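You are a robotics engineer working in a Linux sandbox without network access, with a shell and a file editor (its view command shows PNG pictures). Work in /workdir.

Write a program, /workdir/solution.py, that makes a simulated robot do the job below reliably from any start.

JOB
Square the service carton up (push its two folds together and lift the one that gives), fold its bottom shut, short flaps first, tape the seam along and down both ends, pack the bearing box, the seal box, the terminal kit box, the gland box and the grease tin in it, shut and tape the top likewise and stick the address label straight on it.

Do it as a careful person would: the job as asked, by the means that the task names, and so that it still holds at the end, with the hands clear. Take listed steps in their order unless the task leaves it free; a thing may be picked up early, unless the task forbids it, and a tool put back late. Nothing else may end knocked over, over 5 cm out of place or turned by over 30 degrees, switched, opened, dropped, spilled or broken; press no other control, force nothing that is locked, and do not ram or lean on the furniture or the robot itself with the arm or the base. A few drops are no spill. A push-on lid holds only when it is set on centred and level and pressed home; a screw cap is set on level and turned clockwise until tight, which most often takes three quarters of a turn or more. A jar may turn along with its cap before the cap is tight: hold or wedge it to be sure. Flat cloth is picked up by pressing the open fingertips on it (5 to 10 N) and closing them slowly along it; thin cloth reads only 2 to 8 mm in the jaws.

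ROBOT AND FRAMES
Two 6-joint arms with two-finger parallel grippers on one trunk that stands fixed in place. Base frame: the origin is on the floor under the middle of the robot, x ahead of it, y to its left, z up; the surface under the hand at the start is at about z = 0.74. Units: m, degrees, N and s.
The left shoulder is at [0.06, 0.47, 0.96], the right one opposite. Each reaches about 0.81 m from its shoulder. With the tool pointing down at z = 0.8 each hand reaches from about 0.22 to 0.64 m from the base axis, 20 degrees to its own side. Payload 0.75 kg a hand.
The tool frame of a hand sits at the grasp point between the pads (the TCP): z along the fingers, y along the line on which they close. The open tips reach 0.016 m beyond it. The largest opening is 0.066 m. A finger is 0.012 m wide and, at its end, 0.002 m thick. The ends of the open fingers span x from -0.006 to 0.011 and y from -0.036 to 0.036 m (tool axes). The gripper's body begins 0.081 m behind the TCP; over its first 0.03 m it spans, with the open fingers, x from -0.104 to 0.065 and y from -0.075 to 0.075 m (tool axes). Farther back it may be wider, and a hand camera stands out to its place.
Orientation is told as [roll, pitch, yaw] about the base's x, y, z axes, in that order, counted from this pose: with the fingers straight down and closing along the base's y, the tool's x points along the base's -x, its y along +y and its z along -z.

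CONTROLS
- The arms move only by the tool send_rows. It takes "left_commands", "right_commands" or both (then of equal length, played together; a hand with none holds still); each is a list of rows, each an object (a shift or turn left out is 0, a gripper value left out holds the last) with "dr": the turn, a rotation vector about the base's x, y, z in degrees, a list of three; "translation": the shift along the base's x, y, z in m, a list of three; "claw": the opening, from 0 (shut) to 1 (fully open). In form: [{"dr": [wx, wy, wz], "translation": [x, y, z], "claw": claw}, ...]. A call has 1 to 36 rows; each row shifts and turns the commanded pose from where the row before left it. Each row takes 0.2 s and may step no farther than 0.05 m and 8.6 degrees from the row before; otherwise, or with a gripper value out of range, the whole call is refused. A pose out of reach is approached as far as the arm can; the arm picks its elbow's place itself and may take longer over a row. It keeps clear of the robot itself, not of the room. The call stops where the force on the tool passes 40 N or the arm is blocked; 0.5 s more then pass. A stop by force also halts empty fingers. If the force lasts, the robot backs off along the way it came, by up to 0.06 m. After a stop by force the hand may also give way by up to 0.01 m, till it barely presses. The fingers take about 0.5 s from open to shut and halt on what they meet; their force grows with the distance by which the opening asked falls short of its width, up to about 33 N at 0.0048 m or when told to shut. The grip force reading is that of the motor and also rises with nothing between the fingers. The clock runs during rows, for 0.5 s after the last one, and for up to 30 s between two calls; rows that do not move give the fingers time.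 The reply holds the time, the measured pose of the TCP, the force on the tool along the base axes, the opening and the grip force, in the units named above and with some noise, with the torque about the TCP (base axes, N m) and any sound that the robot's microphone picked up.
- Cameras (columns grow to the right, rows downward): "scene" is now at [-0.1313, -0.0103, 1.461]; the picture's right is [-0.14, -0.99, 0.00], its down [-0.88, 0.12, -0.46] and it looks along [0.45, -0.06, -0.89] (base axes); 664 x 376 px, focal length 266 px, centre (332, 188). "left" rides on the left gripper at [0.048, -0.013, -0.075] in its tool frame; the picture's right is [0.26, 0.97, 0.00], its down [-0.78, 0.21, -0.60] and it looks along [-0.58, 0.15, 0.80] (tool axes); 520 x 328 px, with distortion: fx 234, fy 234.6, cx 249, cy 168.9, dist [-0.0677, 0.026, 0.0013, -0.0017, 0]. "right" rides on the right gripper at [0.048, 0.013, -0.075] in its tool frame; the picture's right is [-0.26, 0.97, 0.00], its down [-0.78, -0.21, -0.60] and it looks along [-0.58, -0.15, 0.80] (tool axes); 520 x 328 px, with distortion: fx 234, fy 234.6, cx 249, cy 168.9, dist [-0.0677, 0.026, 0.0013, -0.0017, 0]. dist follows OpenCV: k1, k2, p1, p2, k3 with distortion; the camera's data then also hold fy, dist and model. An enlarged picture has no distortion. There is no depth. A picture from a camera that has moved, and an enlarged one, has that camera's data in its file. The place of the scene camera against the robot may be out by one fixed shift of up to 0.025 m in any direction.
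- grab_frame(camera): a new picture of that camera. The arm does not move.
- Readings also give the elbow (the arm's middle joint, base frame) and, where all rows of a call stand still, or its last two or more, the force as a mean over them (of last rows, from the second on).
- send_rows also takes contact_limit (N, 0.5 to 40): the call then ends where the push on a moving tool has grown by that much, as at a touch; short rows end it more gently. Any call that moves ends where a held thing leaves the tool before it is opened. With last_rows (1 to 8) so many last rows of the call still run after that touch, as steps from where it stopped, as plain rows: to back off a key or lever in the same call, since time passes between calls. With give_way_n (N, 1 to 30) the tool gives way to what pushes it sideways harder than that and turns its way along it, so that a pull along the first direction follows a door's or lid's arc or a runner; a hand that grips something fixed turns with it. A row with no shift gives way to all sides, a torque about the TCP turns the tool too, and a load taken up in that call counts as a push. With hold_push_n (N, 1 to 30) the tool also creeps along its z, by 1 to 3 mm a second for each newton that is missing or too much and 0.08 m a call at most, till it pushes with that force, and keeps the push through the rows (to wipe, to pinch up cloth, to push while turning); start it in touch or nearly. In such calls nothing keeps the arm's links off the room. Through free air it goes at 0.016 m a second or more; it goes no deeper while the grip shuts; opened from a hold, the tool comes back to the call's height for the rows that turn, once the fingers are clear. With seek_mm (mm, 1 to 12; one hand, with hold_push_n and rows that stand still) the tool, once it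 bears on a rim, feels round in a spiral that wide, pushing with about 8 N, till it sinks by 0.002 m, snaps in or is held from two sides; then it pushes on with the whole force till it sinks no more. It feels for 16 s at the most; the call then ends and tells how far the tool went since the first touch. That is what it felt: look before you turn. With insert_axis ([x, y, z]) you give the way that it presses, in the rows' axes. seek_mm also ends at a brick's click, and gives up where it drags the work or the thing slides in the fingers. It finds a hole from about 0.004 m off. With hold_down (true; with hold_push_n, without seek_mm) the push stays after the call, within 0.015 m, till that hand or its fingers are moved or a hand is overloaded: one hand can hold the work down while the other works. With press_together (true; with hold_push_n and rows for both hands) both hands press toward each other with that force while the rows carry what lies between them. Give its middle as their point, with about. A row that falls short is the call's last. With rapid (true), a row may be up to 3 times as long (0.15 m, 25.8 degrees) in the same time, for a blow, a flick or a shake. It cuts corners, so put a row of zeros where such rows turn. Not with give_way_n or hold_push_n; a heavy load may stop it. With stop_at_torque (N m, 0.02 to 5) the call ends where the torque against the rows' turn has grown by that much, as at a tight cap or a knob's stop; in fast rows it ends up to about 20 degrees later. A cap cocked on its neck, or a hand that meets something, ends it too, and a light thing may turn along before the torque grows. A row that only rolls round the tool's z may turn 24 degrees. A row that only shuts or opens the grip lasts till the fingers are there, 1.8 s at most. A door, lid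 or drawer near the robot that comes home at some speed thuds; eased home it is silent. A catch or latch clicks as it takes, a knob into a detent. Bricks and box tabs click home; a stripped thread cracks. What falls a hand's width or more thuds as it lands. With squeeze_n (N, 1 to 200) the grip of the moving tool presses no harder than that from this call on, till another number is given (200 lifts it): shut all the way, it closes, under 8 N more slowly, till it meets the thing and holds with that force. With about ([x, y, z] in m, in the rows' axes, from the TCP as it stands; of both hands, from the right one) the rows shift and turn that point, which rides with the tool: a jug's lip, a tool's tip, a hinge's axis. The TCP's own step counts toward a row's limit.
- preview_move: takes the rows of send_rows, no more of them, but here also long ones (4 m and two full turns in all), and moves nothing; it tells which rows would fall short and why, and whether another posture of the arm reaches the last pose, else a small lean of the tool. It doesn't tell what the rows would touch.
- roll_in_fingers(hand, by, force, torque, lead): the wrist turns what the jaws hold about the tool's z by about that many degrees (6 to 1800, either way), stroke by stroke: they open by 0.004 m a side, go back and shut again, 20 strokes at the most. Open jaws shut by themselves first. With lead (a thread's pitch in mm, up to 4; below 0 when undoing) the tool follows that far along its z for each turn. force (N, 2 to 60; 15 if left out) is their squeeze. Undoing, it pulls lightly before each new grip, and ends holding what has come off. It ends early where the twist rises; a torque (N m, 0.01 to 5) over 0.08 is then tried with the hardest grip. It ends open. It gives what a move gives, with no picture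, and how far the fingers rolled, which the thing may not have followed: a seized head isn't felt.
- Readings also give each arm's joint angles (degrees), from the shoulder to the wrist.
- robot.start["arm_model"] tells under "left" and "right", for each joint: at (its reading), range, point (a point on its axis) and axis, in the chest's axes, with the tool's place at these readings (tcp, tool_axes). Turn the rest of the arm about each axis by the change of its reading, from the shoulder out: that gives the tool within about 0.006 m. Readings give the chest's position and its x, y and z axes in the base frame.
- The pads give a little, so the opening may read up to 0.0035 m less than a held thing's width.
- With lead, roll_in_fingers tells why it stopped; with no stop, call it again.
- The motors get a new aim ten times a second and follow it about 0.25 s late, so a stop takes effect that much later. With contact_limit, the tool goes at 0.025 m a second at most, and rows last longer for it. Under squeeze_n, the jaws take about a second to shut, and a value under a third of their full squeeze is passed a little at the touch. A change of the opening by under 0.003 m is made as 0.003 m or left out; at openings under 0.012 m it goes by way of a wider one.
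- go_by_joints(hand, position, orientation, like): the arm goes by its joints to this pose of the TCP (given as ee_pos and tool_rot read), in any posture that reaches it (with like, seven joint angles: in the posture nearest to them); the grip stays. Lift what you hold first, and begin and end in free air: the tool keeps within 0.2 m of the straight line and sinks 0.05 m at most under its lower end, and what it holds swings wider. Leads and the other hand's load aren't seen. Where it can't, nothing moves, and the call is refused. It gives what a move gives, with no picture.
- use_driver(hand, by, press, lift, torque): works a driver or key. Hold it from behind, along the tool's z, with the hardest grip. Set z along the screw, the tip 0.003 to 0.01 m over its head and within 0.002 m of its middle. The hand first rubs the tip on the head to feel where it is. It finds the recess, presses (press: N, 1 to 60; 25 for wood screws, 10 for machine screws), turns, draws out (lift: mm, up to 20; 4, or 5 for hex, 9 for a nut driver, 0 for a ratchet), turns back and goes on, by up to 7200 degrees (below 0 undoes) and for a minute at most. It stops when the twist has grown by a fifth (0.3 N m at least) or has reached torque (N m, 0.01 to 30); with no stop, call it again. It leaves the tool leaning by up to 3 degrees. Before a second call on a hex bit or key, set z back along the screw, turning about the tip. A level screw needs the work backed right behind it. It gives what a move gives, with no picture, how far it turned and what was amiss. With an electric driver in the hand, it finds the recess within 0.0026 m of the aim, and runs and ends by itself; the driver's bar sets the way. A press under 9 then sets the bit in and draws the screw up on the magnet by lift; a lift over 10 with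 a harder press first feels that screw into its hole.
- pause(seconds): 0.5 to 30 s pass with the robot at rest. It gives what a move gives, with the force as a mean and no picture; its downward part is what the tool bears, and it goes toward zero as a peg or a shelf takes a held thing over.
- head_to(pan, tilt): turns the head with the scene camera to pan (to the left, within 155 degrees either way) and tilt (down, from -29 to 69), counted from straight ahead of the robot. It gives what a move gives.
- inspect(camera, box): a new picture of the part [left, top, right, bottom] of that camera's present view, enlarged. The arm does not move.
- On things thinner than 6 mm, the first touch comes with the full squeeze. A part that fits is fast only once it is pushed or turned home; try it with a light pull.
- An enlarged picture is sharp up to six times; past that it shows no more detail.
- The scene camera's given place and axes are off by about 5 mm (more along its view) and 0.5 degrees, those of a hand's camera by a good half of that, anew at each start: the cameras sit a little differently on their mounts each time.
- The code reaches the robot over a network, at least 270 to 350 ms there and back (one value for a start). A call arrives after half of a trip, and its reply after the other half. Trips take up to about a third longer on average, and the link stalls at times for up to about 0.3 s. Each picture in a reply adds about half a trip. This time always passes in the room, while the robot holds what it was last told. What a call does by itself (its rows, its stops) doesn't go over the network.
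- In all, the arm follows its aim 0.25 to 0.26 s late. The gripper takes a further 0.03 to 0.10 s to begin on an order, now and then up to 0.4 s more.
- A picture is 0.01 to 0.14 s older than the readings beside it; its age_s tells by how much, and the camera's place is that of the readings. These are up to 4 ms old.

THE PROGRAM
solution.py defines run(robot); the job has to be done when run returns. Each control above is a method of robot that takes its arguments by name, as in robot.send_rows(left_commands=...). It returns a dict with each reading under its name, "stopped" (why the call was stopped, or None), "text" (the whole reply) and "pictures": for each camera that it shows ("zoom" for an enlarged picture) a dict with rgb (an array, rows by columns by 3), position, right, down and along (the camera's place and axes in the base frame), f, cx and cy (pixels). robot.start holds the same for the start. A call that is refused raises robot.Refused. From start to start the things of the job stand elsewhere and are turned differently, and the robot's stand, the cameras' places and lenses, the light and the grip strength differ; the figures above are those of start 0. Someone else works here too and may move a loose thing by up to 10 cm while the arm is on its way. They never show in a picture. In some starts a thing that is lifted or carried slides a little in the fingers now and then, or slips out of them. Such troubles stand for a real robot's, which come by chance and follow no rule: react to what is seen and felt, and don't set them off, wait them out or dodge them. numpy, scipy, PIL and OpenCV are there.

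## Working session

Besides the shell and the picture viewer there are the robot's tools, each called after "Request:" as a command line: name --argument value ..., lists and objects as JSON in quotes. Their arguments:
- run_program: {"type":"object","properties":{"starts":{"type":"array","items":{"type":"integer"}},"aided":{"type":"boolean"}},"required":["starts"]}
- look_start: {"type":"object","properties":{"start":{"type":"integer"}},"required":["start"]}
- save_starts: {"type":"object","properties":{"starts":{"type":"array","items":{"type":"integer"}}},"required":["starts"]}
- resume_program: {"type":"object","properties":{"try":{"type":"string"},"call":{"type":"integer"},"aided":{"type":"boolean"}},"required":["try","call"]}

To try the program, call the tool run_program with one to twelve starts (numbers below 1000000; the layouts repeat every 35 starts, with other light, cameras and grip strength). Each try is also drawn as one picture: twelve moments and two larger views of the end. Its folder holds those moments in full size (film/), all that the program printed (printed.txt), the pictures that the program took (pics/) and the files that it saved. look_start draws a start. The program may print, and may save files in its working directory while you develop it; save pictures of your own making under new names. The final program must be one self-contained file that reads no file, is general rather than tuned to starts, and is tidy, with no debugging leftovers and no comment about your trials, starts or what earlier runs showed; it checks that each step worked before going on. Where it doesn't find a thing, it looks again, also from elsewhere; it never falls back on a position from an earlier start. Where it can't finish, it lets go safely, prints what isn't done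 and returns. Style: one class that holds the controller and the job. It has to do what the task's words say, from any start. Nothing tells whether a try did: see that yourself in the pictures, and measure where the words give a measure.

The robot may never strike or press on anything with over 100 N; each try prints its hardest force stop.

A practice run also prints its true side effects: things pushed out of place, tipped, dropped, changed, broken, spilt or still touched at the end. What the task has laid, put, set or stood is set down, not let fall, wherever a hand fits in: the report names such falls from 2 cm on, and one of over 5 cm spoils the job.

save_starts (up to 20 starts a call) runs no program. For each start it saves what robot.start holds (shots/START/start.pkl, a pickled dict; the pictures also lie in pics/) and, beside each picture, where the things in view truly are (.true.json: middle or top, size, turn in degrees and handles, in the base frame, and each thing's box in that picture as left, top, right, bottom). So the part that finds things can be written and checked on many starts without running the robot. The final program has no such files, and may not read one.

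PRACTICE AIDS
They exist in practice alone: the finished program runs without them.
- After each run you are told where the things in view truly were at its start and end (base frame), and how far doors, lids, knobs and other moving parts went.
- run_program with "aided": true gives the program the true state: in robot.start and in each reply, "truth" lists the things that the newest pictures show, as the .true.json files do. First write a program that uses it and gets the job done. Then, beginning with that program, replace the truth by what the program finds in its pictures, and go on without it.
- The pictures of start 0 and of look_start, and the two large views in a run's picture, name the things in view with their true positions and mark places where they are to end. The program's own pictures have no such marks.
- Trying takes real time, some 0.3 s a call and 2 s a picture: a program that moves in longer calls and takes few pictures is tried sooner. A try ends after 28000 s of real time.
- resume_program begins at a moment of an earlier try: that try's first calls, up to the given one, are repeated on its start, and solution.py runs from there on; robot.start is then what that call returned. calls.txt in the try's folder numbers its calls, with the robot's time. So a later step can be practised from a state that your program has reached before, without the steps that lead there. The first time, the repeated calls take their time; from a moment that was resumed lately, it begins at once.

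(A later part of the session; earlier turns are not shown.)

```bash
cd /workdir && sed -n 561,1030p solution.py
```

```text
        """Goes through free air by the joints, sinking no lower than at either end."""
        routes = {}
        ends = {hand: end for hand, end in zip(HANDS, (left, right)) if end is not None}
        spans = {hand: (self.joints(hand, self.goal[hand]), self.joints(hand, end)) for hand, end in ends.items()}
        widest = np.max([np.abs(last - first) for first, last in spans.values()])
        if np.isnan(widest):
            raise Trouble('a pose is out of reach')
        for hand, (first, last) in spans.items():
            floor = min(lowest(self.goal[hand]), lowest(ends[hand]))
            poses = [self.true_pose(hand, joints) for joints in np.linspace(first, last, int(widest / 7) + 2)[1:]]
            routes[hand] = [shifted(pose, Z * max(0, floor - lowest(pose))) for pose in poses]
            self.trim[hand] = np.zeros(6)
        self.move(**routes, speed=.22, turning=40, **options)

    def restart_arm(self, hand, pose):
        """Brings an arm, whatever its posture and last command, to a pose in free air."""
        self.trim[hand], self.last_way[hand] = np.zeros(6), np.zeros(6)
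        command = self.lead(hand, pose, 0)
        self.call('go_by_joints', hand=hand, position=command[0].tolist(), like=np.insert(self.joints(hand, pose), 2, 0).tolist(),
                  orientation=Rotation.from_matrix(command[1] @ DOWN).as_euler('xyz', degrees=True).tolist())
        self.goal[hand], self.command[hand] = pose, command
        self.jolted.discard(hand)

    def lag(self, hand):
        goal, pose = self.goal[hand], self.pose(hand)
        return goal[0] - pose[0] + (goal[1] - pose[1]) @ self.working_point[hand]

    def settle(self, *hands, rounds=2, along=(X, Y, Z)):
        """Trims away what is left between the hands and their goals, along some of the carton's axes."""
        axes = vec(along) @ rz(self.carton[2]).T
        for _ in range(rounds):
            lags = {hand: axes @ self.lag(hand) @ axes for hand in hands}
            lags = {hand: np.clip(lag, -.008, .008) for hand, lag in lags.items() if np.linalg.norm(lag) > .001}
            if not lags:
                return
            for hand, lag in lags.items():
                rates = jacobian(hand, self.joints(hand, self.goal[hand]))
                turn = np.r_[np.degrees(np.linalg.solve(rates[:3, :3], lag)), ZERO]
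                turn[np.abs(turn) < .04] = 0
                self.trim[hand] = self.trim[hand] + turn * np.where(self.last_way[hand] * turn < 0, .5, 1)
                self.last_way[hand] = np.where(turn, np.sign(turn), self.last_way[hand])
            self.move(**{hand: self.goal[hand] for hand in lags})

    def lower(self, *hands, by):
        """Goes down through what should be free air, and gives up if it is not."""
        for _ in range(count := int(np.ceil(by / .012))):
            self.shift(**dict.fromkeys(hands, -Z * by / count), speed=.06)
            if min(self.lag(hand)[2] for hand in hands) < -.008:
                raise Trouble('something is in the way of a hand')

    def feel(self, *hands, step=.004, most=.04, lag=.0035):
        """Steps the hands down until each is held up, and leaves them just touching. A folded arm is stiff: it steps less."""
        levers = [jacobian(hand, self.joints(hand, self.goal[hand]))[2] for hand in hands]
        step, touches = np.clip(min(9 * lever ** 2 @ (1 / STIFFNESS) for lever in levers), .002, step), {}
        for _ in range(round(most / step)):
            self.shift(**{hand: -Z * step for hand in hands if hand not in touches}, speed=.03)
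            for hand in set(hands) - set(touches):
                if (held_up := -self.lag(hand)[2]) > (.0015 if self.reading[hand + '_ft_force'][2] > 14 else lag):
                    touches[hand] = shifted(self.goal[hand], Z * held_up)
            if len(touches) == len(hands):
                return self.move(**touches, sliding=0)
        raise Trouble('nothing was felt where something should be')

    # ---- The cameras ----

    def snap(self, camera, box=None):
        """A picture without distortion, with the camera's pose as it reads."""
        reply = self.call('inspect', camera=camera, box=box) if box else self.call('grab_frame', camera=camera)
        picture, = reply['pictures'].values()
        view = dict(camera=camera, rgb=picture['rgb'].astype('f4'), eye=vec(picture['position']),
                    axes=np.c_[picture['right'], picture['down'], picture['along']],
                    focal=vec(picture['f'], picture.get('fy', picture['f'])), centre=vec(picture['cx'], picture['cy']))
        if picture.get('dist') is not None:
            lens = np.r_[np.c_[np.diag(view['focal']), view['centre']], [Z]]
            maps = cv2.initUndistortRectifyMap(lens, vec(picture['dist']), None, lens, view['rgb'].shape[1::-1], cv2.CV_32F)
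            view['rgb'] = sample(view['rgb'], np.dstack(maps))
        if camera in HANDS:
            point, rotation = self.read_pose(camera)
            view.update(joints=inverse(camera, (point, rotation), self.bend[camera]),
                        eye=(view['eye'] - point) @ rotation, axes=rotation.T @ view['axes'])
        return view

    def corrected(self, view):
        camera = view['camera']
        point, rotation = self.true_pose(camera, view['joints']) if camera in HANDS else (ZERO, np.eye(3))
        shift, turn = self.error[camera][2:4] if camera in HANDS else self.error[camera]
        return dict(view, eye=point + rotation @ (view['eye'] + shift), axes=rotation @ spin(turn) @ view['axes'])

    def look(self, camera):
        return self.corrected(self.snap(camera))

    def zoom_box(self, point, radius):
        """The part of the scene camera's view that holds a ball of this radius."""
        view = self.corrected(self.overview)
        size = vec(view['rgb'].shape[1::-1])
        half = size * np.clip(radius * view['focal'][1] / np.linalg.norm(point - view['eye']) / size[1], 1 / 12, .5)
        middle = np.clip(project(view, point), half, size - half)
        return np.r_[middle - half, middle + half].round().astype(int).tolist()

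    def zoom(self, point, radius):
        return self.corrected(self.snap('scene', self.zoom_box(point, radius)))

    def search(self, view, shape, likeness, around, half_size, yaws, cell=.003):
        """The place near `around` at which a shape best covers the pixels of its colour, and how well (up to 1)."""
        height = max(part[:, 2].max() for part in shape)
        xs, ys = (middle + np.arange(-half, half, cell) for middle, half in zip(around, half_size))
        ground = np.dstack([*np.meshgrid(xs, ys, indexing='ij'), np.full((len(xs), len(ys)), BENCH + height)])
        score = np.nan_to_num(likeness(self.balanced(view, sample(view['rgb'], project(view, ground))))).astype('f4')
        half, best = int(max(np.abs(part).max() for part in shape) * 1.3 / cell) + 12, (-1, None)
        for yaw in yaws:
            rays = np.concatenate(placed(shape, (*around[:2], yaw))) - view['eye']
            hits = view['eye'] + rays * (BENCH + height - view['eye'][2]) / rays[:, 2:]
            inside = silhouette((hits[:, :2] - around[:2])[:, ::-1] / cell + half, shape, (2 * half + 1,) * 2)[0]
            border = cv2.dilate(inside, np.ones((7, 7))) - inside
            match = cv2.filter2D(score, -1, inside / inside.sum() - border / border.sum(), borderType=cv2.BORDER_CONSTANT)
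            i, j = np.unravel_index(match.argmax(), match.shape)
            best = max(best, (match[i, j], (xs[i], ys[j], yaw)))
        return vec(best[1]), best[0]

    def balanced(self, view, colours):
        """Colours as multiples of the bench's."""
        seen = sample(view['rgb'], project(view, block(np.arange(.32, .62, .01), np.arange(-.5, .5, .01), [BENCH])))
        seen = seen[seen.max(1) > np.nanmedian(seen.max(1)) / 2]
        tinge = np.ptp(seen, axis=1) / seen.max(1)
        return colours / np.median(seen[tinge <= np.percentile(tinge, 40)], 0)

    def search_print(self, view, item, around, half_size, cell=.002):
        """The place near `around` at which an item's colour and print show best, and how well (up to 1)."""
        xs, ys = (middle + np.arange(-half, half, cell) for middle, half in zip(around, half_size))
        ground = block(xs, ys, [BENCH + item.size[2]]).reshape(len(xs), len(ys), 3)
        colours = np.nan_to_num(self.balanced(view, sample(view['rgb'], project(view, ground))))
        seen, like = colours @ item.tint, item.likeness(colours).astype(float)
        span = np.arange(-(half := int(np.hypot(*item.size[:2]) / 2 / cell)), half + 1) * cell
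        candidates = []
        for yaw in range(0, 360, 6):
            points = block(span, span, [0]).reshape(len(span), -1, 3) @ rz(yaw)
            top = np.all(np.abs(points) < item.size * .47, axis=2)
            top, shades = top / top.sum(), print_shades(item, points)
            own = top * (shades > .5 if item.marks is not BOX_PRINT else shades < .1)
            shades -= (shades * top).sum()
            spread = cv2.filter2D(seen ** 2, -1, top) - cv2.filter2D(seen, -1, top) ** 2 + .002
            match = (cv2.filter2D(seen, -1, shades * top) / np.sqrt(spread * (shades ** 2 * top).sum())
                     * np.minimum(cv2.filter2D(like, -1, own / own.sum()) * 1.4, 1))
            i, j = np.unravel_index(match.argmax(), match.shape)
            candidates.append((match[i, j], xs[i], ys[j], yaw))
        fits = [self.locate_print(view, item, vec(place)) for match, *place in sorted(candidates)[-6:] if match > .5]
        return max(fits, key=lambda fit: fit[1], default=(None, 0))

    def locate_print(self, view, item, place):
        change, match = fit_print(view, item, lambda values: (spot(place + values, item.size[2]), rz(place[2] + values[2])),
                                  vec(.004, .004, 4))
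        return place + change, match

    def locate(self, shape, guess, views, tint=WARM, reach=20, doubt=(.02, .02, 5)):
        place = fit_outline(lambda values: [(view, placed(shape, values), tint) for view in views], vec(guess), vec(doubt), reach)
        return place, max(confirmed(view, placed(shape, place), tint) for view in views)

    def find(self, thing):
        """A thing's place, from the scene camera; None if it is not seen."""
        place, match = self.search(self.look('scene'), thing.patch, thing.likeness, vec(.47, 0), (.33, .7), thing.yaws)
        view = self.zoom(placed([np.concatenate(thing.outline)], place)[0].mean(0), .17)
        place, share = self.locate(thing.outline, place, [view], thing.tint)
        return place if match > .3 and share > .4 else None

    def side_views(self, hand):
        """Pictures of a hand's side of the bench: first from the head, then from the hand."""
        self.park(hand)
        yield self.zoom(vec(.46, .3 * SIDE[hand], BENCH), .3)
        for x, y in ((.33, .15), (.58, .12), (.58, .42), (.33, .45)):
            target = vec(x, y * SIDE[hand], BENCH)
            self.travel(**{hand: facing(hand, vec(x / 2 + .14, (y / 2 + .2) * SIDE[hand], 1.1), target)}, rest=3)
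            yield self.look(hand)
        self.park(hand)

    def survey(self, hand, wanted):
        """Notes where the things still on a hand's side are, and looks on until the wanted items are among them."""
        items = [item for item in GOODS[hand] + [LABEL] * (hand == LEFT) if item.name not in self.packed]
        around, best, found = vec(.47, .3 * SIDE[hand], 0), {item.name: (None, 0) for item in items}, {}
        for count, view in enumerate(self.side_views(hand)):
            for item in (item for item in items if item.name not in found):
                place, match = best[item.name] = max(best[item.name], self.search_print(view, item, around, (.28, .34)),
                                                     key=lambda fit: fit[1])
                if match > .78 - .025 * count:
                    found[item.name] = place
                    self.obstacles[item.name] = ((moved(place, y=.015), FEEDER) if item is LABEL else
                                                 (place, item.size, item.size[0] / 2 * (item is TIN)))
            if count == 0:
                self.survey_tools(hand, view)
            if all(item.name in found or item.name in self.packed for item in wanted):
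                return self.places.update(found)
        raise Trouble(' and '.join(f'the {item.name}' for item in wanted if item.name not in found) + ' cannot be seen')

    def survey_tools(self, hand, view):
        place, match = self.search(view, SPARE_ROLL.patch, SPARE_ROLL.likeness, vec(.47, .57 * SIDE[hand] - .05), (.2, .2), [0])
        if match > .4:
            self.obstacles[f'{hand} {SPARE_ROLL.name}'] = place, vec(.108, .108, .048), .054
        if hand == RIGHT and (place := self.find(GUN)) is not None:
            self.obstacles['roll on the gun'] = moved(place, -.105, .06), vec(.11, .11, .058), .055
            self.obstacles[GUN.name] = moved(place, -.142, .02), vec(.31, .05, .055)

    def crowding(self, points, margin):
        """How far things come within this margin of the points; those that have to stay where they are count more."""
        goods = [item.name for hand in HANDS for item in GOODS[hand]]
        return sum(max(0, margin - clearance(points, [obstacle])) * (2 if name in goods else 6)
                   for name, obstacle in self.obstacles.items())

    def free_places(self, wanted, outline, margin, obstacles, xs, ys):
        """Places near the wanted one, those first that keep the outline's points this far from the obstacles."""
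        def cost(place):
            gap = clearance(placed([outline], place)[0], obstacles)
            return np.linalg.norm(place - wanted) + 2 * max(0, margin - gap) + 20 * max(0, .008 - gap)

        return sorted(block(xs, ys, wanted[2:]), key=cost)

    def reach_over(self, hand, thing, waypoint):
        """Brings a hand to `waypoint(place)` over a thing and gives its place, as seen from there."""
        for _ in range(5):
            place = self.find(thing)
            if place is not None:
                self.travel(**{hand: waypoint(place)}, rest=3)
                view = self.look(hand)
                seen, share = self.locate(thing.outline, place, [view], thing.tint, doubt=(.008, .008, 4))
                if share > .45:
                    return seen
            self.park(hand)
        raise Trouble(f'the {thing.name} is not found')

    def calibration_poses(self, hand, target, count=9):
        """Poses that show the target, with the joints set as differently as may be."""
        poses = [facing(hand, vec(x, target[1] + y * SIDE[hand], z), target, roll)
                 for x, y, z, roll in product((.24, .33, .42, .51), (-.1, .02, .14, .26), (1, 1.1, 1.18), range(0, 360, 45))]
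        poses = [pose for pose in poses if self.reachable(hand, pose, 14) and lowest(pose) > .92
                 and (pose[0] + HULL @ pose[1].T)[:, 0].max() < .6 and np.linalg.norm(pose[0] - target) > .22]
        joints = vec([self.joints(hand, pose) for pose in poses])
        apart = np.linalg.norm((joints[:, None] - joints) * (2, 2, 2, 1, 1.5, .7), axis=2)
        chosen = [np.argmin(np.abs(joints - self.joints(hand, self.goal[hand])).sum(1))]
        while len(chosen) < count:
            chosen.append(apart[chosen].min(0).argmax())
        for i in range(1, count):
            chosen[i:] = sorted(chosen[i:], key=lambda other: apart[chosen[i - 1], other])
        return [poses[i] for i in chosen]

    def fit_errors(self, place, views):
        """Finds the arms' and cameras' errors from pictures of the flat carton."""
        def model(values):
            rows = values.reshape(-1, 3)
            self.error = {LEFT: rows[1:7], RIGHT: rows[7:13], 'scene': rows[13:]}
            outline = placed(flat_carton(), rows[0])
            return [(self.corrected(view), outline, WARM) for view in views]

        guess = np.r_[[place], self.error[LEFT], self.error[RIGHT], self.error['scene']].ravel()
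        values = fit_outline(model, guess, np.r_[[(.03, .03, 3)], ARM_DOUBT, ARM_DOUBT, SCENE_DOUBT].ravel(), 45)
        return values[:3], [confirmed(*sight) for sight in model(values)]

    # ---- The carton ----

    def on_carton(self, point, rotation, force=ZERO, offset=TIP):
        """A waypoint given in the carton's axes."""
        turn = rz(self.carton[2])
        return at(spot(self.carton) + turn @ point, turn @ rotation, turn @ force, offset)

    def on_flap(self, wall, angle, rotation, radius=.06, gap=.005, push=0., aside=ZERO, offset=TIP):
        """A waypoint off the outer face of an upper flap that is folded in by `angle`."""
        c, s = cos_sin(angle)
        normal = wall * c + Z * s
        point = crease(wall, self.rim) + (Z * c - wall * s) * radius + normal * gap + aside
        return self.on_carton(point, rotation, -normal * push, offset)

    def carton_point(self, hand, offset=TIP):
        """Where a point of the tool is, in the carton's axes."""
        point, rotation = self.pose(hand)
        return (point + rotation @ offset - spot(self.carton)) @ rz(self.carton[2])

    def stretched(self, hand):
        return shifted(self.true_pose(hand, vec(0, -27, 140, 0, 12 * self.bend[hand], 0)))

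    def lookout(self, hand):
        if self.bend[hand] < 0:
            return self.stretched(hand)
        return facing(hand, vec(.27, .33 * SIDE[hand], 1.17), spot(self.site, .08))

    def park(self, *hands):
        self.travel(**{hand: self.lookout(hand) for hand in hands or HANDS}, claw=1)
        for hand in sorted(self.jolted.intersection(hands or HANDS)):
            self.restart_arm(hand, self.lookout(hand))

    def flip_wrist(self, hand):
        self.travel(**{hand: self.stretched(hand)})
        self.bend[hand] *= -1
        self.restart_arm(hand, self.stretched(hand))

    def find_carton(self, shape, guess, doubt, hands=HANDS):
        """Updates the carton's place from the lookouts, and gives the values that set its shape.

        The hands' cameras are the surer ones, so the scene camera's error is tuned along with it.
        """
        def model(values):
            self.error['scene'] = values[-6:].reshape(2, 3)
            outline = placed(shape(values[3:-6]), values)
            return [(self.corrected(view), outline, WARM) for view in views]

        self.park(*hands)
        scene_error = self.error['scene']
        for reach in (20, 35):
            views = [self.snap('scene', self.zoom_box(spot(self.carton, .1), .22)), *map(self.snap, hands)]
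            values = self.carton
            for pixels in (reach, 20):      # a fit from afar finds the place, but may leave the shape amiss
                values = fit_outline(model, np.r_[values[:3], guess, scene_error.ravel()],
                                     np.r_[.02, .02, 6, doubt, SCENE_DOUBT.ravel() * .4], pixels)
            shares = sorted(confirmed(*sight) for sight in model(values))
            if shares[1] > .35:
                self.carton, self.shape = values[:3], shape(values[3:-6])
                return values[3:-6]
            self.error['scene'] = scene_error
            self.carton = self.search(self.look('scene'), shape(guess), tan, self.carton, (.2, .2),
                                      self.carton[2] + np.arange(-40, 41, 4))[0]
        raise Trouble('the carton is not seen as it should be')

    def find_again(self):
        self.find_carton(lambda _: self.shape, [], [])

    def find_standing(self, short, long, doubt=12, hands=HANDS):
        self.flaps = self.find_carton(lambda flaps: standing_carton(self.rim, flaps),
                                      np.r_[short, short, np.broadcast_to(long, 2)], [doubt] * 4, hands)

    def bulk(self):
        """The carton as an obstacle."""
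        corners = np.concatenate(self.shape)
        return moved(self.carton, *(corners.min(0) + corners.max(0))[:2] / 2), np.r_[np.ptp(corners, axis=0)[:2], corners[:, 2].max()]

    def lies_flat(self):
        return self.bulk()[1][2] < .02

    def find_flat(self):
        self.overview = self.snap('scene')
        place, match = self.search(self.corrected(self.overview), flat_carton(), tan, vec(.45, 0), (.35, .6),
                                   range(-135, -44, 3), .004)
        if match < .4:
            raise Trouble('the flat carton is not in sight')
        return place

    def find_edge(self):
        """The bench's front edge, where its light top ends."""
        view, xs = self.corrected(self.overview), np.arange(.37, .19, -.004)
        rows = sample(view['rgb'], project(view, block(xs, np.arange(-.55, .55, .01), [BENCH]).reshape(len(xs), -1, 3)))
        light = np.nanpercentile(rows.mean(2), 60, axis=1)
        return next((x for x, here in zip(xs, light) if here < .85 * light[0]), xs[-1])

    def calibrate(self):
        """Learns the arms' and the cameras' errors from pictures of the flat carton."""
        for hand in HANDS:
            self.restart_arm(hand, at(vec(.25, .45 * SIDE[hand], 1.08), aim(-30 * SIDE[hand], 15)))
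        self.call('head_to', pan=0, tilt=55)
        place = self.find_flat()
        middle = placed([vec([[.085, 0, .01]])], place)[0][0]
        views = [self.snap('scene', self.zoom_box(middle, .2))]
        for hand in HANDS:
            for pose in self.calibration_poses(hand, middle):
                self.travel(**{hand: pose}, claw=1, rest=3)
                views.append(self.snap(hand))
            self.park(hand)
        self.carton, shares = self.fit_errors(place, views)
        self.edge = self.find_edge()
        if shares[0] < .4 or np.median(shares) < .5:
            raise Trouble('the pictures of the flat carton do not agree')

    def backing(self, point, lean=8, force=ZERO):
        """The left hand's waypoint that has its shut fingers behind the left fold."""
        skew = (-86 - self.carton[2]) * (lean - 8) / 44
        return self.on_carton(point, spin(X * max(0, 16 - lean / 2)) @ aim(skew, lean), force)

    def squaring(self, stop, fold, angle, force, slid=0., lean=8, height=0., press=0., gap=0.):
        """Both hands' waypoints when the carton has opened by `angle`, from where they met its two folds."""
        push, up_wall = -unit(X * .41 + swing(angle)) * force, vec(1 / np.tan(np.radians(angle)), 0, 1) * height
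        return (self.backing(stop + X * (slid - gap) + up_wall, lean, -push * X * (gap == 0) - Z * 8 * (height == 0)),
                self.on_carton(fold + X * slid + swing(angle), aim(180, 20, 90), push - Z * press, PUSHING_PAD))

    def squaring_stages(self, slide):
        """On the way the carton is slid to the right, so that the left hand can lean away from the rising wall."""
        room = max(slide, .11)
        return [(42, 5), (48, 4, .01, 10, .004), (54, 4, .04, 18, .006), (64, 3, .08, 31, .009), (77, 3, .11, 44, .011),
                (86, 3, room, 52, .012), (88, 2.5, room, 52, .012, 12), (88, 2.5, room, 52, .016, 12, .012),
                (88, 2.5, room, 38, .07, 12, .012), (88, 2.5, room, 38, .07, 12), (88, 2.5, room, 38, .07),
                (88, 2.5, slide, 38, .07), (102, 2.5, slide, 38, .07), (102, 1, slide, 38, .07, 7)]

    def plan_squaring(self):
        """The best line to push the folds along and the way to slide the carton, with their cost and the space they take.

        On a line nearer to the robot the right hand's finger would slip between the flaps.
        """
        plans, least = [], np.clip(self.carton[1] + .045, .02, .17)
        for line, slide in product((0, -.018, .018, .036), (least, min(least + .035, .17))):
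            ways = list(zip(*(self.squaring(vec(-.13, line, 0), vec(.3, line, 0), *stage)
                              for stage in [(2, 0), *self.squaring_stages(slide)[1::2]])))
            wall = block([slide - .124], np.arange(-.136, .137, .017), np.arange(0, .125, .015))
            wall[:, 0] -= wall[:, 2] * 1.07
            space = np.r_[swept(ways[0], 0), swept(ways[1], .04), placed([wall], self.carton)[0]]
            strain = sum(max(self.strain(hand, pose) for pose in way) for hand, way in zip(HANDS, ways))
            strain += max(0, self.carton[2] + 82) / 100 + max(0, slide - self.carton[1] - .11)      # in standing it up
            cost = self.crowding(space, .012) + strain + (abs(line) + slide - least) / 10
            plans.append(Plan(cost, line, slide, space))
        return min(plans, key=lambda plan: plan.cost)

    def place_for_squaring(self):
        """Where the flat carton is best squared up: where it lies, unless that is cramped."""
        def cost(place):
            self.carton = place
            sheet = block(np.linspace(-.122, .292, 20), np.linspace(-.137, .137, 14), [0])
            rim = np.concatenate(placed([sheet], np.r_[start[0], place[1:]]) + placed([sheet], place))
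            return self.plan_squaring().cost + self.crowding(rim, .008) + .02 + np.linalg.norm((place - start) * (1, 1, .002)) / 5

        start, best = self.carton, self.plan_squaring().cost
        places = block(np.maximum(start[0] - vec(0, .03, .06), self.edge + .11), start[1] + vec(-.03, 0, .025, .05), (start[2], -90))
        costs = [cost(place) for place in places] if best > .035 else [best]
        self.carton = start
        return places[np.argmin(costs)] if min(costs) < best else start

    def drag_flat(self, end):
        """Slides the flat carton under one fingertip of each hand: first sideways, then toward the robot."""
        def on_top(place, height=0.):
            turn = rz(place[2])
            return [at(spot(place, .009 + height) + turn @ vec(.06 - .14 * SIDE[hand], -.03, 0),
                       turn @ aim(90 - 90 * SIDE[hand], 20, -90 * SIDE[hand]), -Z * 6 * (height == 0)) for hand in HANDS]

        self.travel(*on_top(self.carton, .08), claw=0)
        self.move(*on_top(self.carton, .015), speed=.06)
        self.settle(*HANDS)
        self.move(*on_top(self.carton), rows=4)
        for place in (np.r_[self.carton[0], end[1:]], end):
            self.move(*on_top(place), speed=.02, turning=8)
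        self.settle(*HANDS, rounds=1, along=(X, Y))
        self.move(*on_top(end, .08), speed=.05)
        self.carton = end
        self.find_again()

    def make_room(self):
        """Chooses where the work is to be done, and moves aside the goods that lie in its way."""
        for _ in range(8):
            self.survey(LEFT, GOODS[LEFT] + [LABEL])
            self.survey(RIGHT, GOODS[RIGHT])
            self.site = min(block([max(self.edge + .075, SITE[0])], (-.05, -.04, -.03, -.02), SITE[2:]),
                            key=lambda site: self.crowding(spot(site)[None], SWEEP + .004) + abs(site[1] - SITE[1]))
            spaces = [(spot(self.site)[None], SWEEP), (placed([FOOTPRINT], self.taping_place())[0], .012)]
            if self.lies_flat():
                if (place := self.place_for_squaring()) is not self.carton:
                    self.drag_flat(place)
                    continue
                _, self.push_line, self.slide, space = self.plan_squaring()
                spaces.append((space, .004))
            goods = [(hand, item) for hand in HANDS for item in GOODS[hand]
                     if any(clearance(points, [self.obstacles[item.name]]) < margin for points, margin in spaces)]
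            if not goods:
                return
            self.put_aside(*goods[0])
        raise Trouble('there is no room for the carton')

    def square_up(self):
        """Pushes the two folds together, lifts the right one and takes it well past square, as the card springs back."""
        def beside_folds(height):
            return [shifted(pose, Z * height)
                    for pose in self.squaring(vec(-.13, self.push_line, 0), vec(.3, self.push_line, 0), 2, 0)]

        def opened(*stage):
            return self.squaring(stop, fold, *stage)

        def corner(angle, force=0., press=0.):
            return self.on_carton(fold + swing(angle) + vec(self.slide + .004, 0, -.002), spin(X * 20) @ aim(180, 6, 90),
                                  -X * force - Z * press, vec(0, -OPENING / 2, .016))

        def span():
```

```bash
cd /workdir && sed -n 1031,1480p solution.py
```

```text
            return np.linalg.norm(self.carton_point(RIGHT, PUSHING_PAD) - self.carton_point(LEFT))

        self.travel(*beside_folds(.09), claw={LEFT: 1, RIGHT: .6}, rest=3)
        views = [self.look(hand) for hand in HANDS]
        self.carton, share = self.locate(self.shape, self.carton, views, doubt=(.005, .005, 1))
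        if share < .4:
            raise Trouble('the flat carton has been moved')
        u = rz(self.carton[2]) @ X
        self.move(*beside_folds(.08), claw={LEFT: 0}, rest=3)
        self.settle(*HANDS)
        self.lower(*HANDS, by=.055)
        self.settle(*HANDS)
        self.lower(*HANDS, by=.015)
        self.feel(*HANDS)
        beside, stop = self.goal[RIGHT], self.carton_point(LEFT)
        if max(stop[2], self.carton_point(RIGHT, PUSHING_PAD)[2]) > .006:
            raise Trouble('the fingers have not got down to the bench')
        for hover in (.009, .0105, .0075, .009, .012, .006):
            self.move(self.backing(stop, force=-Z * 5), shifted(beside, Z * hover))
            self.settle(RIGHT)
            for _ in range(14):
                self.shift(right=-u * .004, speed=.03)
                self.settle(RIGHT, rounds=1, along=(Y, Z))
                if self.lag(RIGHT) @ u < -.006:
                    break
            stop, fold = self.carton_point(LEFT), self.carton_point(RIGHT, PUSHING_PAD)
            self.move(*opened(2, 16), rows=4, sliding=0)
            flat = span()
            for angle, force in ((6, 18), (13, 15), (20, 11), (30, 7)):
                self.move(*opened(angle, force), rows=4, speed=.05)
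            if -.017 < span() - flat < -.006:
                break
            self.move(*opened(2, 6), speed=.05)
            self.move(right=shifted(beside, Z * .03))
        else:
            raise Trouble('the carton does not open')
        for stage in self.squaring_stages(self.slide):
            self.move(*opened(*stage), rows=4, speed=.035, turning=20)
        self.move(right=corner(103, 1, 8), claw=1, rows=3)
        self.shift(left=Z * .06 - u * .14)
        self.move(right=[corner(110, 1, 5), corner(120, 0, 4), corner(130, 0, 4), corner(137, 0, 5)], rows=3, speed=.05)
        self.call('pause', seconds=5)
        self.move(right=[corner(angle) for angle in (127, 117, 107, 97)], speed=.06)
        self.shift(right=u * .02 + Z * .03)
        self.shift(right=u * .06 + Z * .05)
        self.carton = moved(self.carton, self.slide)
        self.slant, = self.find_carton(lambda slant: lying_carton(ON_ITS_SIDE, *slant), [8], [10])
        if abs(self.slant) > 30:
            raise Trouble('the carton has not stayed open')

    def tip_up(self, half, upright, lean, above, spread):
        """Takes the lying carton by the two upright flaps that point at the robot, and stands it on its far end.

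        The hands lean by `lean`, or less if their reach asks for it, and grip `above` the middle. They spread the flaps
        on the way, to spare the wrists.
        """
        start, leans = self.carton, {}

        def holding(hand, tip, lift=0., back=0., slant=0.):
            c, s = cos_sin(tip)
            along, body = spin(Y * slant) @ Z, spin(-X * tip)
            flap, toward = (spin(along * SIDE[hand] * -np.interp(tip, (30, 80), (first, spread))) @ -Y
                            for first in (0, 7 * (hand == LEFT)))
            fingers = -toward * cos_sin(leans[hand])[1] - along * cos_sin(leans[hand])[0]
            across = unit(np.cross(along, fingers))
            point = vec((.002 - half[0]) * SIDE[hand], .09 - half[1], 0) + flap * .059 + along * above - fingers * back
            middle = vec(np.radians(slant) * half[2], 0, half[2] * c + half[1] * s + lift)
            place = start + (upright - start) * (min(1, tip / 35), min(1, tip / 35), tip / 90)
            return at(spot(place) + rz(place[2]) @ (middle + body @ point),
                      rz(place[2]) @ body @ np.c_[np.cross(across, fingers), across, fingers])

        def both(*stages, **options):
            self.move(*([holding(hand, *stage) for stage in stages] for hand in HANDS), **options)

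        def strain(hand, lean):
            leans[hand] = lean
            return max(self.strain(hand, holding(hand, *stage), 3) for stage in (approach, (0, 0), (30, .04), (60, .03), (90, 0)))

        approach = 0, .03, .07, self.slant
        leans = {hand: min(lean - vec(0, 6, 12, 18), key=lambda other: strain(hand, other)) for hand in HANDS}
        self.travel(*(holding(hand, *approach) for hand in HANDS), claw=.8)
        both((0, 0, .06, self.slant))
        self.settle(*HANDS)
        both((0, 0, 0, self.slant), speed=.06)
        self.settle(*HANDS)
        self.grip(0, *HANDS)
        self.load = dict.fromkeys(HANDS, (.6, ZERO))
        both((0, .04), speed=.08)
        both((15, .04), (30, .04), (45, .04), (60, .03), (75, .025), (90, .02), turning=30)
        self.load = dict.fromkeys(HANDS, (0, ZERO))
        both((90, -.005), speed=.04)
        self.grip(.5, *HANDS)
        both((90, .01, .03), (90, .03, .045))
        self.carton, self.slant = upright, 0

    def stand_up(self):
        """Stands the open carton bottom up on its top flaps."""
        self.tip_up(ON_ITS_SIDE, vec(max(self.site[0] - .015, self.edge + .1), self.site[1] + .015, -90), 62, .04, 40)
        self.find_standing(-15, 0)

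    def fold_short_flaps(self, deepest):
        """Folds both at once, and holds them far past square until their creases have set."""
        def flaps(angle, push=0.):
            lean = np.interp(angle, (0, 60, 90, 145), (8, 20, 28, 18))
            radius = np.interp(angle, (-45, -20, 0, 30, 60), (.095, .072, .06, .056, .054))     # keeps the carton down
            return [self.on_flap(-X * SIDE[hand], angle, aim(90 - 90 * SIDE[hand], lean), radius, push=push) for hand in HANDS]

        self.travel(*(shifted(waypoint, Z * .06) for waypoint in flaps(-45)), claw=1)
        self.move(*flaps(-45))
        self.settle(*HANDS)
        for angle in (-30, -15, 0, 15, 30, 45, 60, 75, 90, 105, 120, (120 + deepest) / 2, deepest):
            self.move(*flaps(angle, np.interp(angle, (-30, 0, 90, 145), (0, 2.5, 3, 4.5))), speed=.05, rows=2)
            if angle > 50:
                self.settle(*HANDS, along=[Y])      # the grippers only just pass between the long flaps
        self.call('pause', seconds=20)
        for angle in (120, 90, 70, 50):
            self.move(*flaps(angle, 2 * (angle > 90)), speed=.08)
        self.shift(vec(0, .04, .07), vec(0, -.04, .07))

    def fold_short_bottom_flaps(self):
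        self.fold_short_flaps(146)
        self.find_standing(90, 0, 5)

    def taping_place(self):
        """Where the right arm has reach to spare at both ends of the seam."""
        return vec(self.site[0], max(self.site[1] - .025, -.06), SITE[2] + 80 * (SITE[0] - self.site[0]))

    def turn_lengthwise(self):
        """Takes the carton by its front flap and turns it till the seam points away from the robot."""
        def holding(share, lift=0.):
            place = self.carton + (goal - self.carton) * share
            return at(spot(place, self.rim + .056 + lift) - rz(place[2]) @ Y * HALF_CARTON[1], aim(place[2], (place[2] - goal[2]) / 4))

        goal = self.taping_place()
        for _ in range(3):
            self.travel(right=holding(0, .05), claw=.7)
            self.settle(RIGHT)
            self.move(right=holding(0), speed=.06)
            self.grip(0, RIGHT)
            self.move(right=[holding(share, .004) for share in np.linspace(0, 1, 7)], speed=.05, turning=25)
            self.move(right=holding(1))
            self.settle(RIGHT)
            self.grip(.6, RIGHT)
            self.move(right=holding(1, .06))
            self.carton = goal
            self.find_standing(90, 0, 5)
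            if np.all(np.abs(self.carton - goal) < (.012, .015, 4)):
                return
        raise Trouble('the carton does not stay where it is put')

    def fold_long_flaps(self):
        """Folds one after the other, each while the other hand backs the carton up.

        A short flap that stands a little high jams one of them, until the other one has pressed it down.
        """
        rotations = {LEFT: aim(-90, 55), RIGHT: aim(90, 45)}

        def flap(hand, angle, radius=.066, gap=.004, push=0.):
            return self.on_flap(Y * SIDE[hand], angle, rotations[hand], radius, gap, push)

        def fold(hand, other, height):
            self.move(**{hand: flap(hand, 0, gap=.02), other: flap(other, 0, height, .022)})
            self.settle(*HANDS)
            for angle, push in ((0, 0), (15, 6), (30, 6), (50, 5), (70, 4), (86, 4)):
                self.move(**{hand: flap(hand, angle, push=push), other: flap(other, 0, height, .003, push * cos_sin(angle)[0])},
                          speed=.04, rows=3)
                if np.linalg.norm(self.lag(hand)) > .018:
                    break
            self.move(**{hand: [flap(hand, angle * share) for share in (.8, .45)] + [flap(hand, 0, gap=.02)],
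                         other: flap(other, 0, height, .022)})
            return angle > 80

        self.travel(flap(LEFT, 0, .1, .06), flap(RIGHT, 0, .11, .06))
        folded = fold(LEFT, RIGHT, .025 if self.rim == RIM_ON_FLAPS else -.012)
        if not (fold(RIGHT, LEFT, -.012) and (folded or fold(LEFT, RIGHT, -.012))):
            raise Trouble('a long flap is jammed')
        self.move(flap(LEFT, 0, .1, .04), flap(RIGHT, 0, .1, .04), speed=.1)
        self.find_standing(90, 48)

    def hold_flaps(self):
        """Brings both long flaps down and leaves the left hand's fingers on them, one on each."""
        def left(angle, gap=.008, push=0.):
            return self.on_flap(Y, angle, aim(0, 40), .06, gap, push, vec(-.03, -OPENING / 2, 0))

        def right(angle, radius=.06, gap=.008, push=0.):
            return self.on_flap(-Y, angle, aim(90, 45), radius, gap, push, X * .07)

        self.travel(shifted(left(45, .04), Z * .03), right(0, .1, .03), claw={LEFT: 1, RIGHT: .4})
        self.move(left(45, .04), right(45, gap=.02))
        self.settle(*HANDS)
        self.move(right=[right(angle, push=(angle - 30) / 10) for angle in (45, 60, 75, 90)], speed=.05)
        self.move([left(angle, push=(angle - 30) / 6) for angle in (45, 60, 75, 90)], speed=.05)
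        self.move(right=[right(90, gap=.03), right(0, .1, .06)])
        self.settle(LEFT, along=[Y])
        shut, views = standing_carton(self.rim, [90] * 4), []
        for eye in placed([vec((.2, -.13, .13), (0, -.22, .2), (-.17, -.17, .17)) + Z * self.rim], self.carton)[0]:
            self.travel(right=facing(RIGHT, eye, spot(self.carton, self.rim - .02)), claw=1, rest=3)
            views.append(self.look(RIGHT))
        self.carton, share = self.locate(shut, self.carton, views, doubt=(.008, .008, 2))
        if share < .25:
            raise Trouble('the carton has been pushed away')

    # ---- The tape gun ----

    def with_gun(self, point, rotation, force=ZERO, part=ROLLER):
        """The right hand's waypoint that has a part of the gun at `point`."""
        origin, axes = self.gun_in_hand
        return at(point, rotation @ axes.T, force, origin + axes @ part)

    def over_gun(self, place, height=.07):
        """The hand's waypoint over the lying gun's handle, as little askew as its wrist allows."""
        def over(skew, roll, height):
            return at(placed([GUN_GRIP], place)[0] + Z * height * .6, gun_rotation(place[2] + skew, 0, roll) @ GUN_HOLD,
                      offset=Z * height / 2)

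        ways = (0, 4), (0, 9), (3, 12), (7, 14), (11, 16), (15, 18), (20, 20)
        return over(*next((way for way in ways if all(-164 < self.joints(RIGHT, over(*way, up))[5] < 0 for up in (0, .07))),
                          ways[-1]), height)

    def gun_raising(self, place, lift=0.):
        """The gun's way from lying to upright. Its heel stays on the bench at first, or it would droop in the fingers."""
        point, rotation, _ = self.over_gun(place, 0)
        yaw, _, first = Rotation.from_matrix(rotation @ GUN_HOLD.T).as_euler('ZYX', degrees=True)
        heel = point + rz(yaw) @ (GUN_HEEL - GUN_GRIP)
        pull, turn = max(.03, heel[0] - .6), (yaw + 20) / 2
        return [self.with_gun(heel - X * pull * share + Z * lift * roll / 60, gun_rotation(yaw - turn * share, pitch, roll), part=GUN_HEEL)
                for share, pitch, roll in ((0, 0, first), (0, 6, first + 12), (.2, 11, 39), (.55, 15, 49), (1, 20, 60))
                ] + [self.with_gun(vec(.48, -.38, BENCH + .08), gun_rotation(-40, 75))]

    def by_handle(self, place, height=.07):
        return at(placed([GUN_GRIP - X * .02], place)[0] + Z * height, aim(place[2], 5), offset=ZERO)

    def slide_gun(self, by):
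        """Pushes the lying gun along the bench by its handle."""
        place = self.reach_over(RIGHT, GUN, self.by_handle)
        self.move(right=self.by_handle(place, .04), claw=.7)
        self.settle(RIGHT)
        self.move(right=self.by_handle(place, .003), speed=.05)
        self.settle(RIGHT)
        self.grip(0, RIGHT)
        self.move(right=self.by_handle(place + by, .003), speed=.04)
        self.grip(.7, RIGHT)
        self.move(right=[lifted := self.by_handle(place + by), self.above(RIGHT, lifted)])
        self.park(RIGHT)

    def room_at_gun(self, place):
        """How far the hand keeps from the robot's platform in taking the gun."""
        pose = placed([GUN_GRIP], place)[0], rz(place[2]) @ GUN_HOLD
        return clearance(swept([pose], OPENING), [self.obstacles['platform']])

    def free_gun(self):
        """Pushes the gun out if it lies too near to the robot to be taken."""
        def cost(by):
            track = np.concatenate([placed([GUN_PLAN], place + by * share)[0] for share in (.5, 1)])
            return 20 * max(0, .02 - self.room_at_gun(place + by)) + 10 * max(0, .008 - clearance(track, others)) + np.linalg.norm(by)

        self.park(RIGHT)
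        others = [obstacle for name, obstacle in self.obstacles.items() if 'gun' not in name] + [self.bulk()]
        if (place := self.find(GUN)) is not None and self.room_at_gun(place) < .006:
            self.slide_gun(by := min(block(np.arange(.02, .15, .01), np.arange(-.08, .081, .02), [0]), key=cost))
            self.gun_slid = self.gun_slid + by * (self.gun_in_hand is None)

    def take_gun(self):
        """The wrist has to be bent back for taking it and forward for taping, or a joint would meet its end."""
        self.free_gun()
        self.flip_wrist(RIGHT)
        place = self.reach_over(RIGHT, GUN, self.over_gun)
        if self.room_at_gun(place) < -.012:
            raise Trouble('the tape gun lies too near to the robot')
        if self.gun_home is None or (self.gun_in_hand is None and np.linalg.norm(gun_shift(self.gun_home, place)) > .03):
            self.gun_home = place       # someone else has put it there, as it has not been lost from the hand
        self.move(right=self.over_gun(place, .04), claw=.7)
        self.settle(RIGHT)
        self.move(right=self.over_gun(place, .001), speed=.05)
        self.settle(RIGHT)
        self.grip(0, RIGHT)
        if self.opening(RIGHT) < .015:
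            raise Trouble('the tape gun is not in the fingers')
        self.gun_in_hand = -GUN_HOLD.T @ GUN_GRIP, GUN_HOLD.T
        self.load[RIGHT] = 2, ZERO
        *on_bench, upright = self.gun_raising(place)
        self.move(right=on_bench, turning=25)
        self.load[RIGHT] = 3.9, (GUN_CENTRE - GUN_GRIP) @ GUN_HOLD
        self.move(right=upright, turning=25)
        self.flip_wrist(RIGHT)
        self.travel(right=self.with_gun(vec(.42, -.28, BENCH + .16), gun_rotation(self.carton[2], 90)), rest=3)
        self.measure_gun(GRIP_DOUBT)

    def measure_gun(self, doubt=(.002, .0005, .001, .5, 3, 2)):
        """Sees how the gun sits in the fingers, by its outline and by its hub, which is less green than the tape round it."""
        view, (point, rotation), (origin, axes) = self.look(RIGHT), self.pose(RIGHT), self.gun_in_hand

        def model(values):
            turned = axes @ spin(values[3:])
            self.gun_in_hand = origin + axes @ (GUN_GRIP + values[:3]) - turned @ GUN_GRIP, turned
            return [(view, [point + (self.gun_in_hand[0] + part @ turned.T) @ rotation.T for part in shape], tint)
                    for shape, tint in ((GUN.outline, WARM), (GUN_HUB, -Y))]

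        def match(values):
            return sum(confirmed(*sight) for sight in model(values))

        values = fit_outline(model, np.zeros(6), vec(doubt), 45)
        if match(values) < .7:
            slid = max((fit_outline(model, np.r_[by, 0, by[2] * 500, 0], vec(GRIP_DOUBT), 45)
                        for by in block((0, .012, .025), [0], (0, -.012, -.025))), key=match)
            values = slid if match(slid) > match(values) + .3 else values
        unseen = match(values) < .4
        origin, axes = self.gun_in_hand
        self.working_point[RIGHT] = origin + axes @ ROLLER
        if unseen or np.any(np.abs(GUN_HOLD @ (origin + axes @ GUN_GRIP)) > (.02, .01, .011)):
            raise Trouble('the tape gun has slid in the fingers')

    def roller_push(self, way):
        """How hard the roller presses this way, from the torque on the wrist's last joint, which has little friction."""
        rotation, (weight, centre) = self.pose(RIGHT)[1], self.load[RIGHT]
        torque = self.reading['right_moment'] + np.cross(rotation @ centre, Z * weight)
        return torque @ rotation[:, 2] / (np.cross(way, rotation @ self.working_point[RIGHT]) @ rotation[:, 2])

    def put_gun_back(self):
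        self.flip_wrist(RIGHT)
        upright, *on_bench = self.gun_raising(self.gun_home, .012)[::-1]
        self.travel(right=upright)
        self.move(right=on_bench[0], turning=25)
        self.load[RIGHT] = 2, ZERO
        self.move(right=on_bench[1:], turning=25)
        self.load[RIGHT], self.working_point[RIGHT] = (0, ZERO), ZERO
        self.shift(right=-Z * .005, speed=.03)
        self.grip(.6, RIGHT)
        self.move(right=self.over_gun(self.gun_home))
        self.flip_wrist(RIGHT)
        self.park(RIGHT)
        place, wanted = self.find(GUN), self.gun_home - self.gun_slid
        if np.linalg.norm(by := gun_shift(self.gun_home if place is None else place, wanted)) > .025:
            self.slide_gun(by)
        self.gun_in_hand, self.gun_slid = None, ZERO

    def tape_seam(self):
        """Rolls the tape up the far end, along the seam and down the near end, and cuts it there."""
        turn, end = rz(self.carton[2]), .124 + ROLLER_RADIUS

        def roller(u, height, pitch, force=ZERO, by=ZERO):
            point = spot(self.carton, self.rim + .002) + turn @ (vec(u, 0, height) + by)
            return self.with_gun(point, gun_rotation(self.carton[2], pitch), turn @ force)

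        def roll(way, station, force, depth=0.):
            swerve = Y * way[0] * .003          # against the gun's, as it is pushed
            self.move(right=roller(*station, way * force, way * depth + swerve), speed=.03, turning=15, rows=3, rest=2)
            self.settle(RIGHT, rounds=1, along=(Y, Z) if way[0] else [Y])
            if np.abs(self.lag(RIGHT) @ turn).max() > .019:
                raise Trouble('the roller is not where it should be')

        def along_wall(way, stations, droop):
            """The gun yields and droops in the fingers, so it is pushed on at each station until the tape is heard to run."""
            depth, runs = .004, False
            for height, pitch in stations:
                self.heard = ''
                while True:
                    roll(way, (-way[0] * end, height + droop * depth, pitch), 4, depth)
                    if (push := self.roller_push(turn @ way)) < -2:
                        raise Trouble('the roller has not got onto the end of the carton')
                    if 'rip' in self.heard or depth > .035 or push > 6.3:
                        break
                    depth += .004
                runs |= 'rip' in self.heard
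            if not runs:
                raise Trouble('the tape does not run')
            return depth

        def round_edge(*stations):
            self.trim[RIGHT] = np.zeros(6)
            self.move(right=[roller(*station) for station in stations], speed=.03, turning=15, rest=2)
            self.measure_gun()
            self.move(right=roller(*stations[-1]))
            self.settle(RIGHT)

        def beside_seam(height, press=0.):
            return self.on_carton(vec(0, .06, self.rim + .002 + height), aim(SITE[2] - 90 - self.carton[2], 45), -Z * press)

        self.move(right=[roller(.16, -.01, 95, by=-Y * .16), roller(end + .02, -.04, 104), roller(end + .012, -.048, 108)])
        round_edge((end + .006, -.048, 108))
        along_wall(-X, ((-.047, 108), (-.028, 106), (-.01, 104)), .3)
        round_edge((end + .002, -.006, 99), (end + .002, .012, 97), (.126, .02, 97), (.11, .019, 97))
        for u in (.11, .087, .064, .04):
            roll(-Z, (u, ROLLER_RADIUS, 97), 6.5)
        self.shift(left=Z * .025)
        self.move([shifted(self.goal[LEFT], turn @ vec(-.04, .09, .03)), beside_seam(.04), beside_seam(.012)])
        self.settle(LEFT)
        self.move(beside_seam(0, 12), rows=4)
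        self.measure_gun()
        for u, pitch in ((.01, 86), (-.02, 70), (-.05, 55), (-.08, 42), (-.1, 34), (-.118, 28)):
            roll(-Z, (u, ROLLER_RADIUS, pitch), 6.5, np.interp(pitch, (28, 70), (.007, 0)))
        round_edge((.008 - end, .018, 27), (-.016 - end, .01, 25), (-.016 - end, -.004, 22))
        round_edge((-.008 - end, -.014, 20))
        depth = along_wall(X, ((-.013, 20), (-.028, 22), (-.044, 26)), .4)
        for pitch in (34, 44, 52, 58, 64):
            if 'snap' not in self.heard:
                roll(X, (-end, -.042, pitch), 4, depth / 2)
        self.move(right=roller(-end - .02, -.03, 52), speed=.03)
        self.move(right=[roller(-end - .025, .04, 55), roller(-end, .04, 65, by=-Y * .16)])
        self.measure_gun()
        self.shift(left=Z * .05)
        self.park(LEFT)

    def check_tape(self):
        """Looks for the tape's deeper colour all along the seam, and down both ends."""
        def blueness(view, path, ws):
            colours = sample(view['rgb'], project(view, vec([placed([path + Y * w], self.carton)[0] for w in ws])))
            return np.nanmedian(colours[..., 2] / (colours[..., 0] + 1), 0)

        self.find_standing(90, 90, 3)
        top = block(np.arange(-.11, .111, .02), [0], [self.rim + .002])
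        near, far = (block([u], [0], self.rim - vec(.013, .03, .046)) for u in (-.124, .124))
        front = self.zoom(spot(self.carton, self.rim), .16)
        eye, target = placed([vec([(.23, -.13, self.rim + .11), far[1]])], self.carton)[0]
        self.travel(right=facing(RIGHT, eye, target), rest=3)
        parts = [blueness(view, path, np.linspace(-.012, .012, 7)) / blueness(view, path, (-.06, -.05, -.04, .04, .05, .06))
                 for view, path in ((self.look(RIGHT), far), (front, top), (front, near))]
        self.park(RIGHT)
        if np.concatenate(parts).max() > .85 or np.abs(np.diff(parts[1])).max() > .2:
            raise Trouble('the tape has a gap')

    # ---- Turning over and packing ----

    def lay_on_end(self):
        """Pinches the carton between one fingertip of each hand, turns it straight and rolls it onto its far end."""
        def pinching(place, height, roll, gap=0., push=13.):
            turn = rz(place[2])
            return [at(spot(place, height) + turn @ Y * SIDE[hand] * (.089 + gap),
                       turn @ spin(Y * roll) @ aim(-90 * SIDE[hand], 52, -90 * SIDE[hand]),
                       turn @ Y * -SIDE[hand] * push * (gap == 0), vec(0, -SIDE[hand] * OPENING / 2, .016)) for hand in HANDS]

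        def both(*stages, **options):
            self.move(*map(list, zip(*(pinching(*stage) for stage in stages))), **options)

        def carry(end, first, last):
            start, middle = self.carton, .1235      # standing or lying, the height of its centre of mass
            top = middle + .01 + (last - first) * .0006
            self.travel(*pinching(start, .23, first, .03), claw=1)
            both((start, middle, first, .02), speed=.1)
            self.settle(*HANDS)
            both((start, middle, first, 0, 0), (start, middle, first), rows=4, speed=.04)
            both((start, top, first), (end, top, first), speed=.06, turning=20)
            both(*((end, top, roll) for roll in np.linspace(first, last, 10)), turning=20)
            both((end, middle + .012, last), speed=.06)
            both((end, middle - .003, last), speed=.02)
            both((end, middle, last, 0, 0), (end, middle + .005, last, .02), (end, .23, last * .5, .03), rows=3, speed=.1)
            self.carton = end

        def cost(y):
            poses = [pose for x, roll in zip(xs, (-48, 42)) for pose in pinching(vec(x, y, 0), .12, roll, .02)]
```

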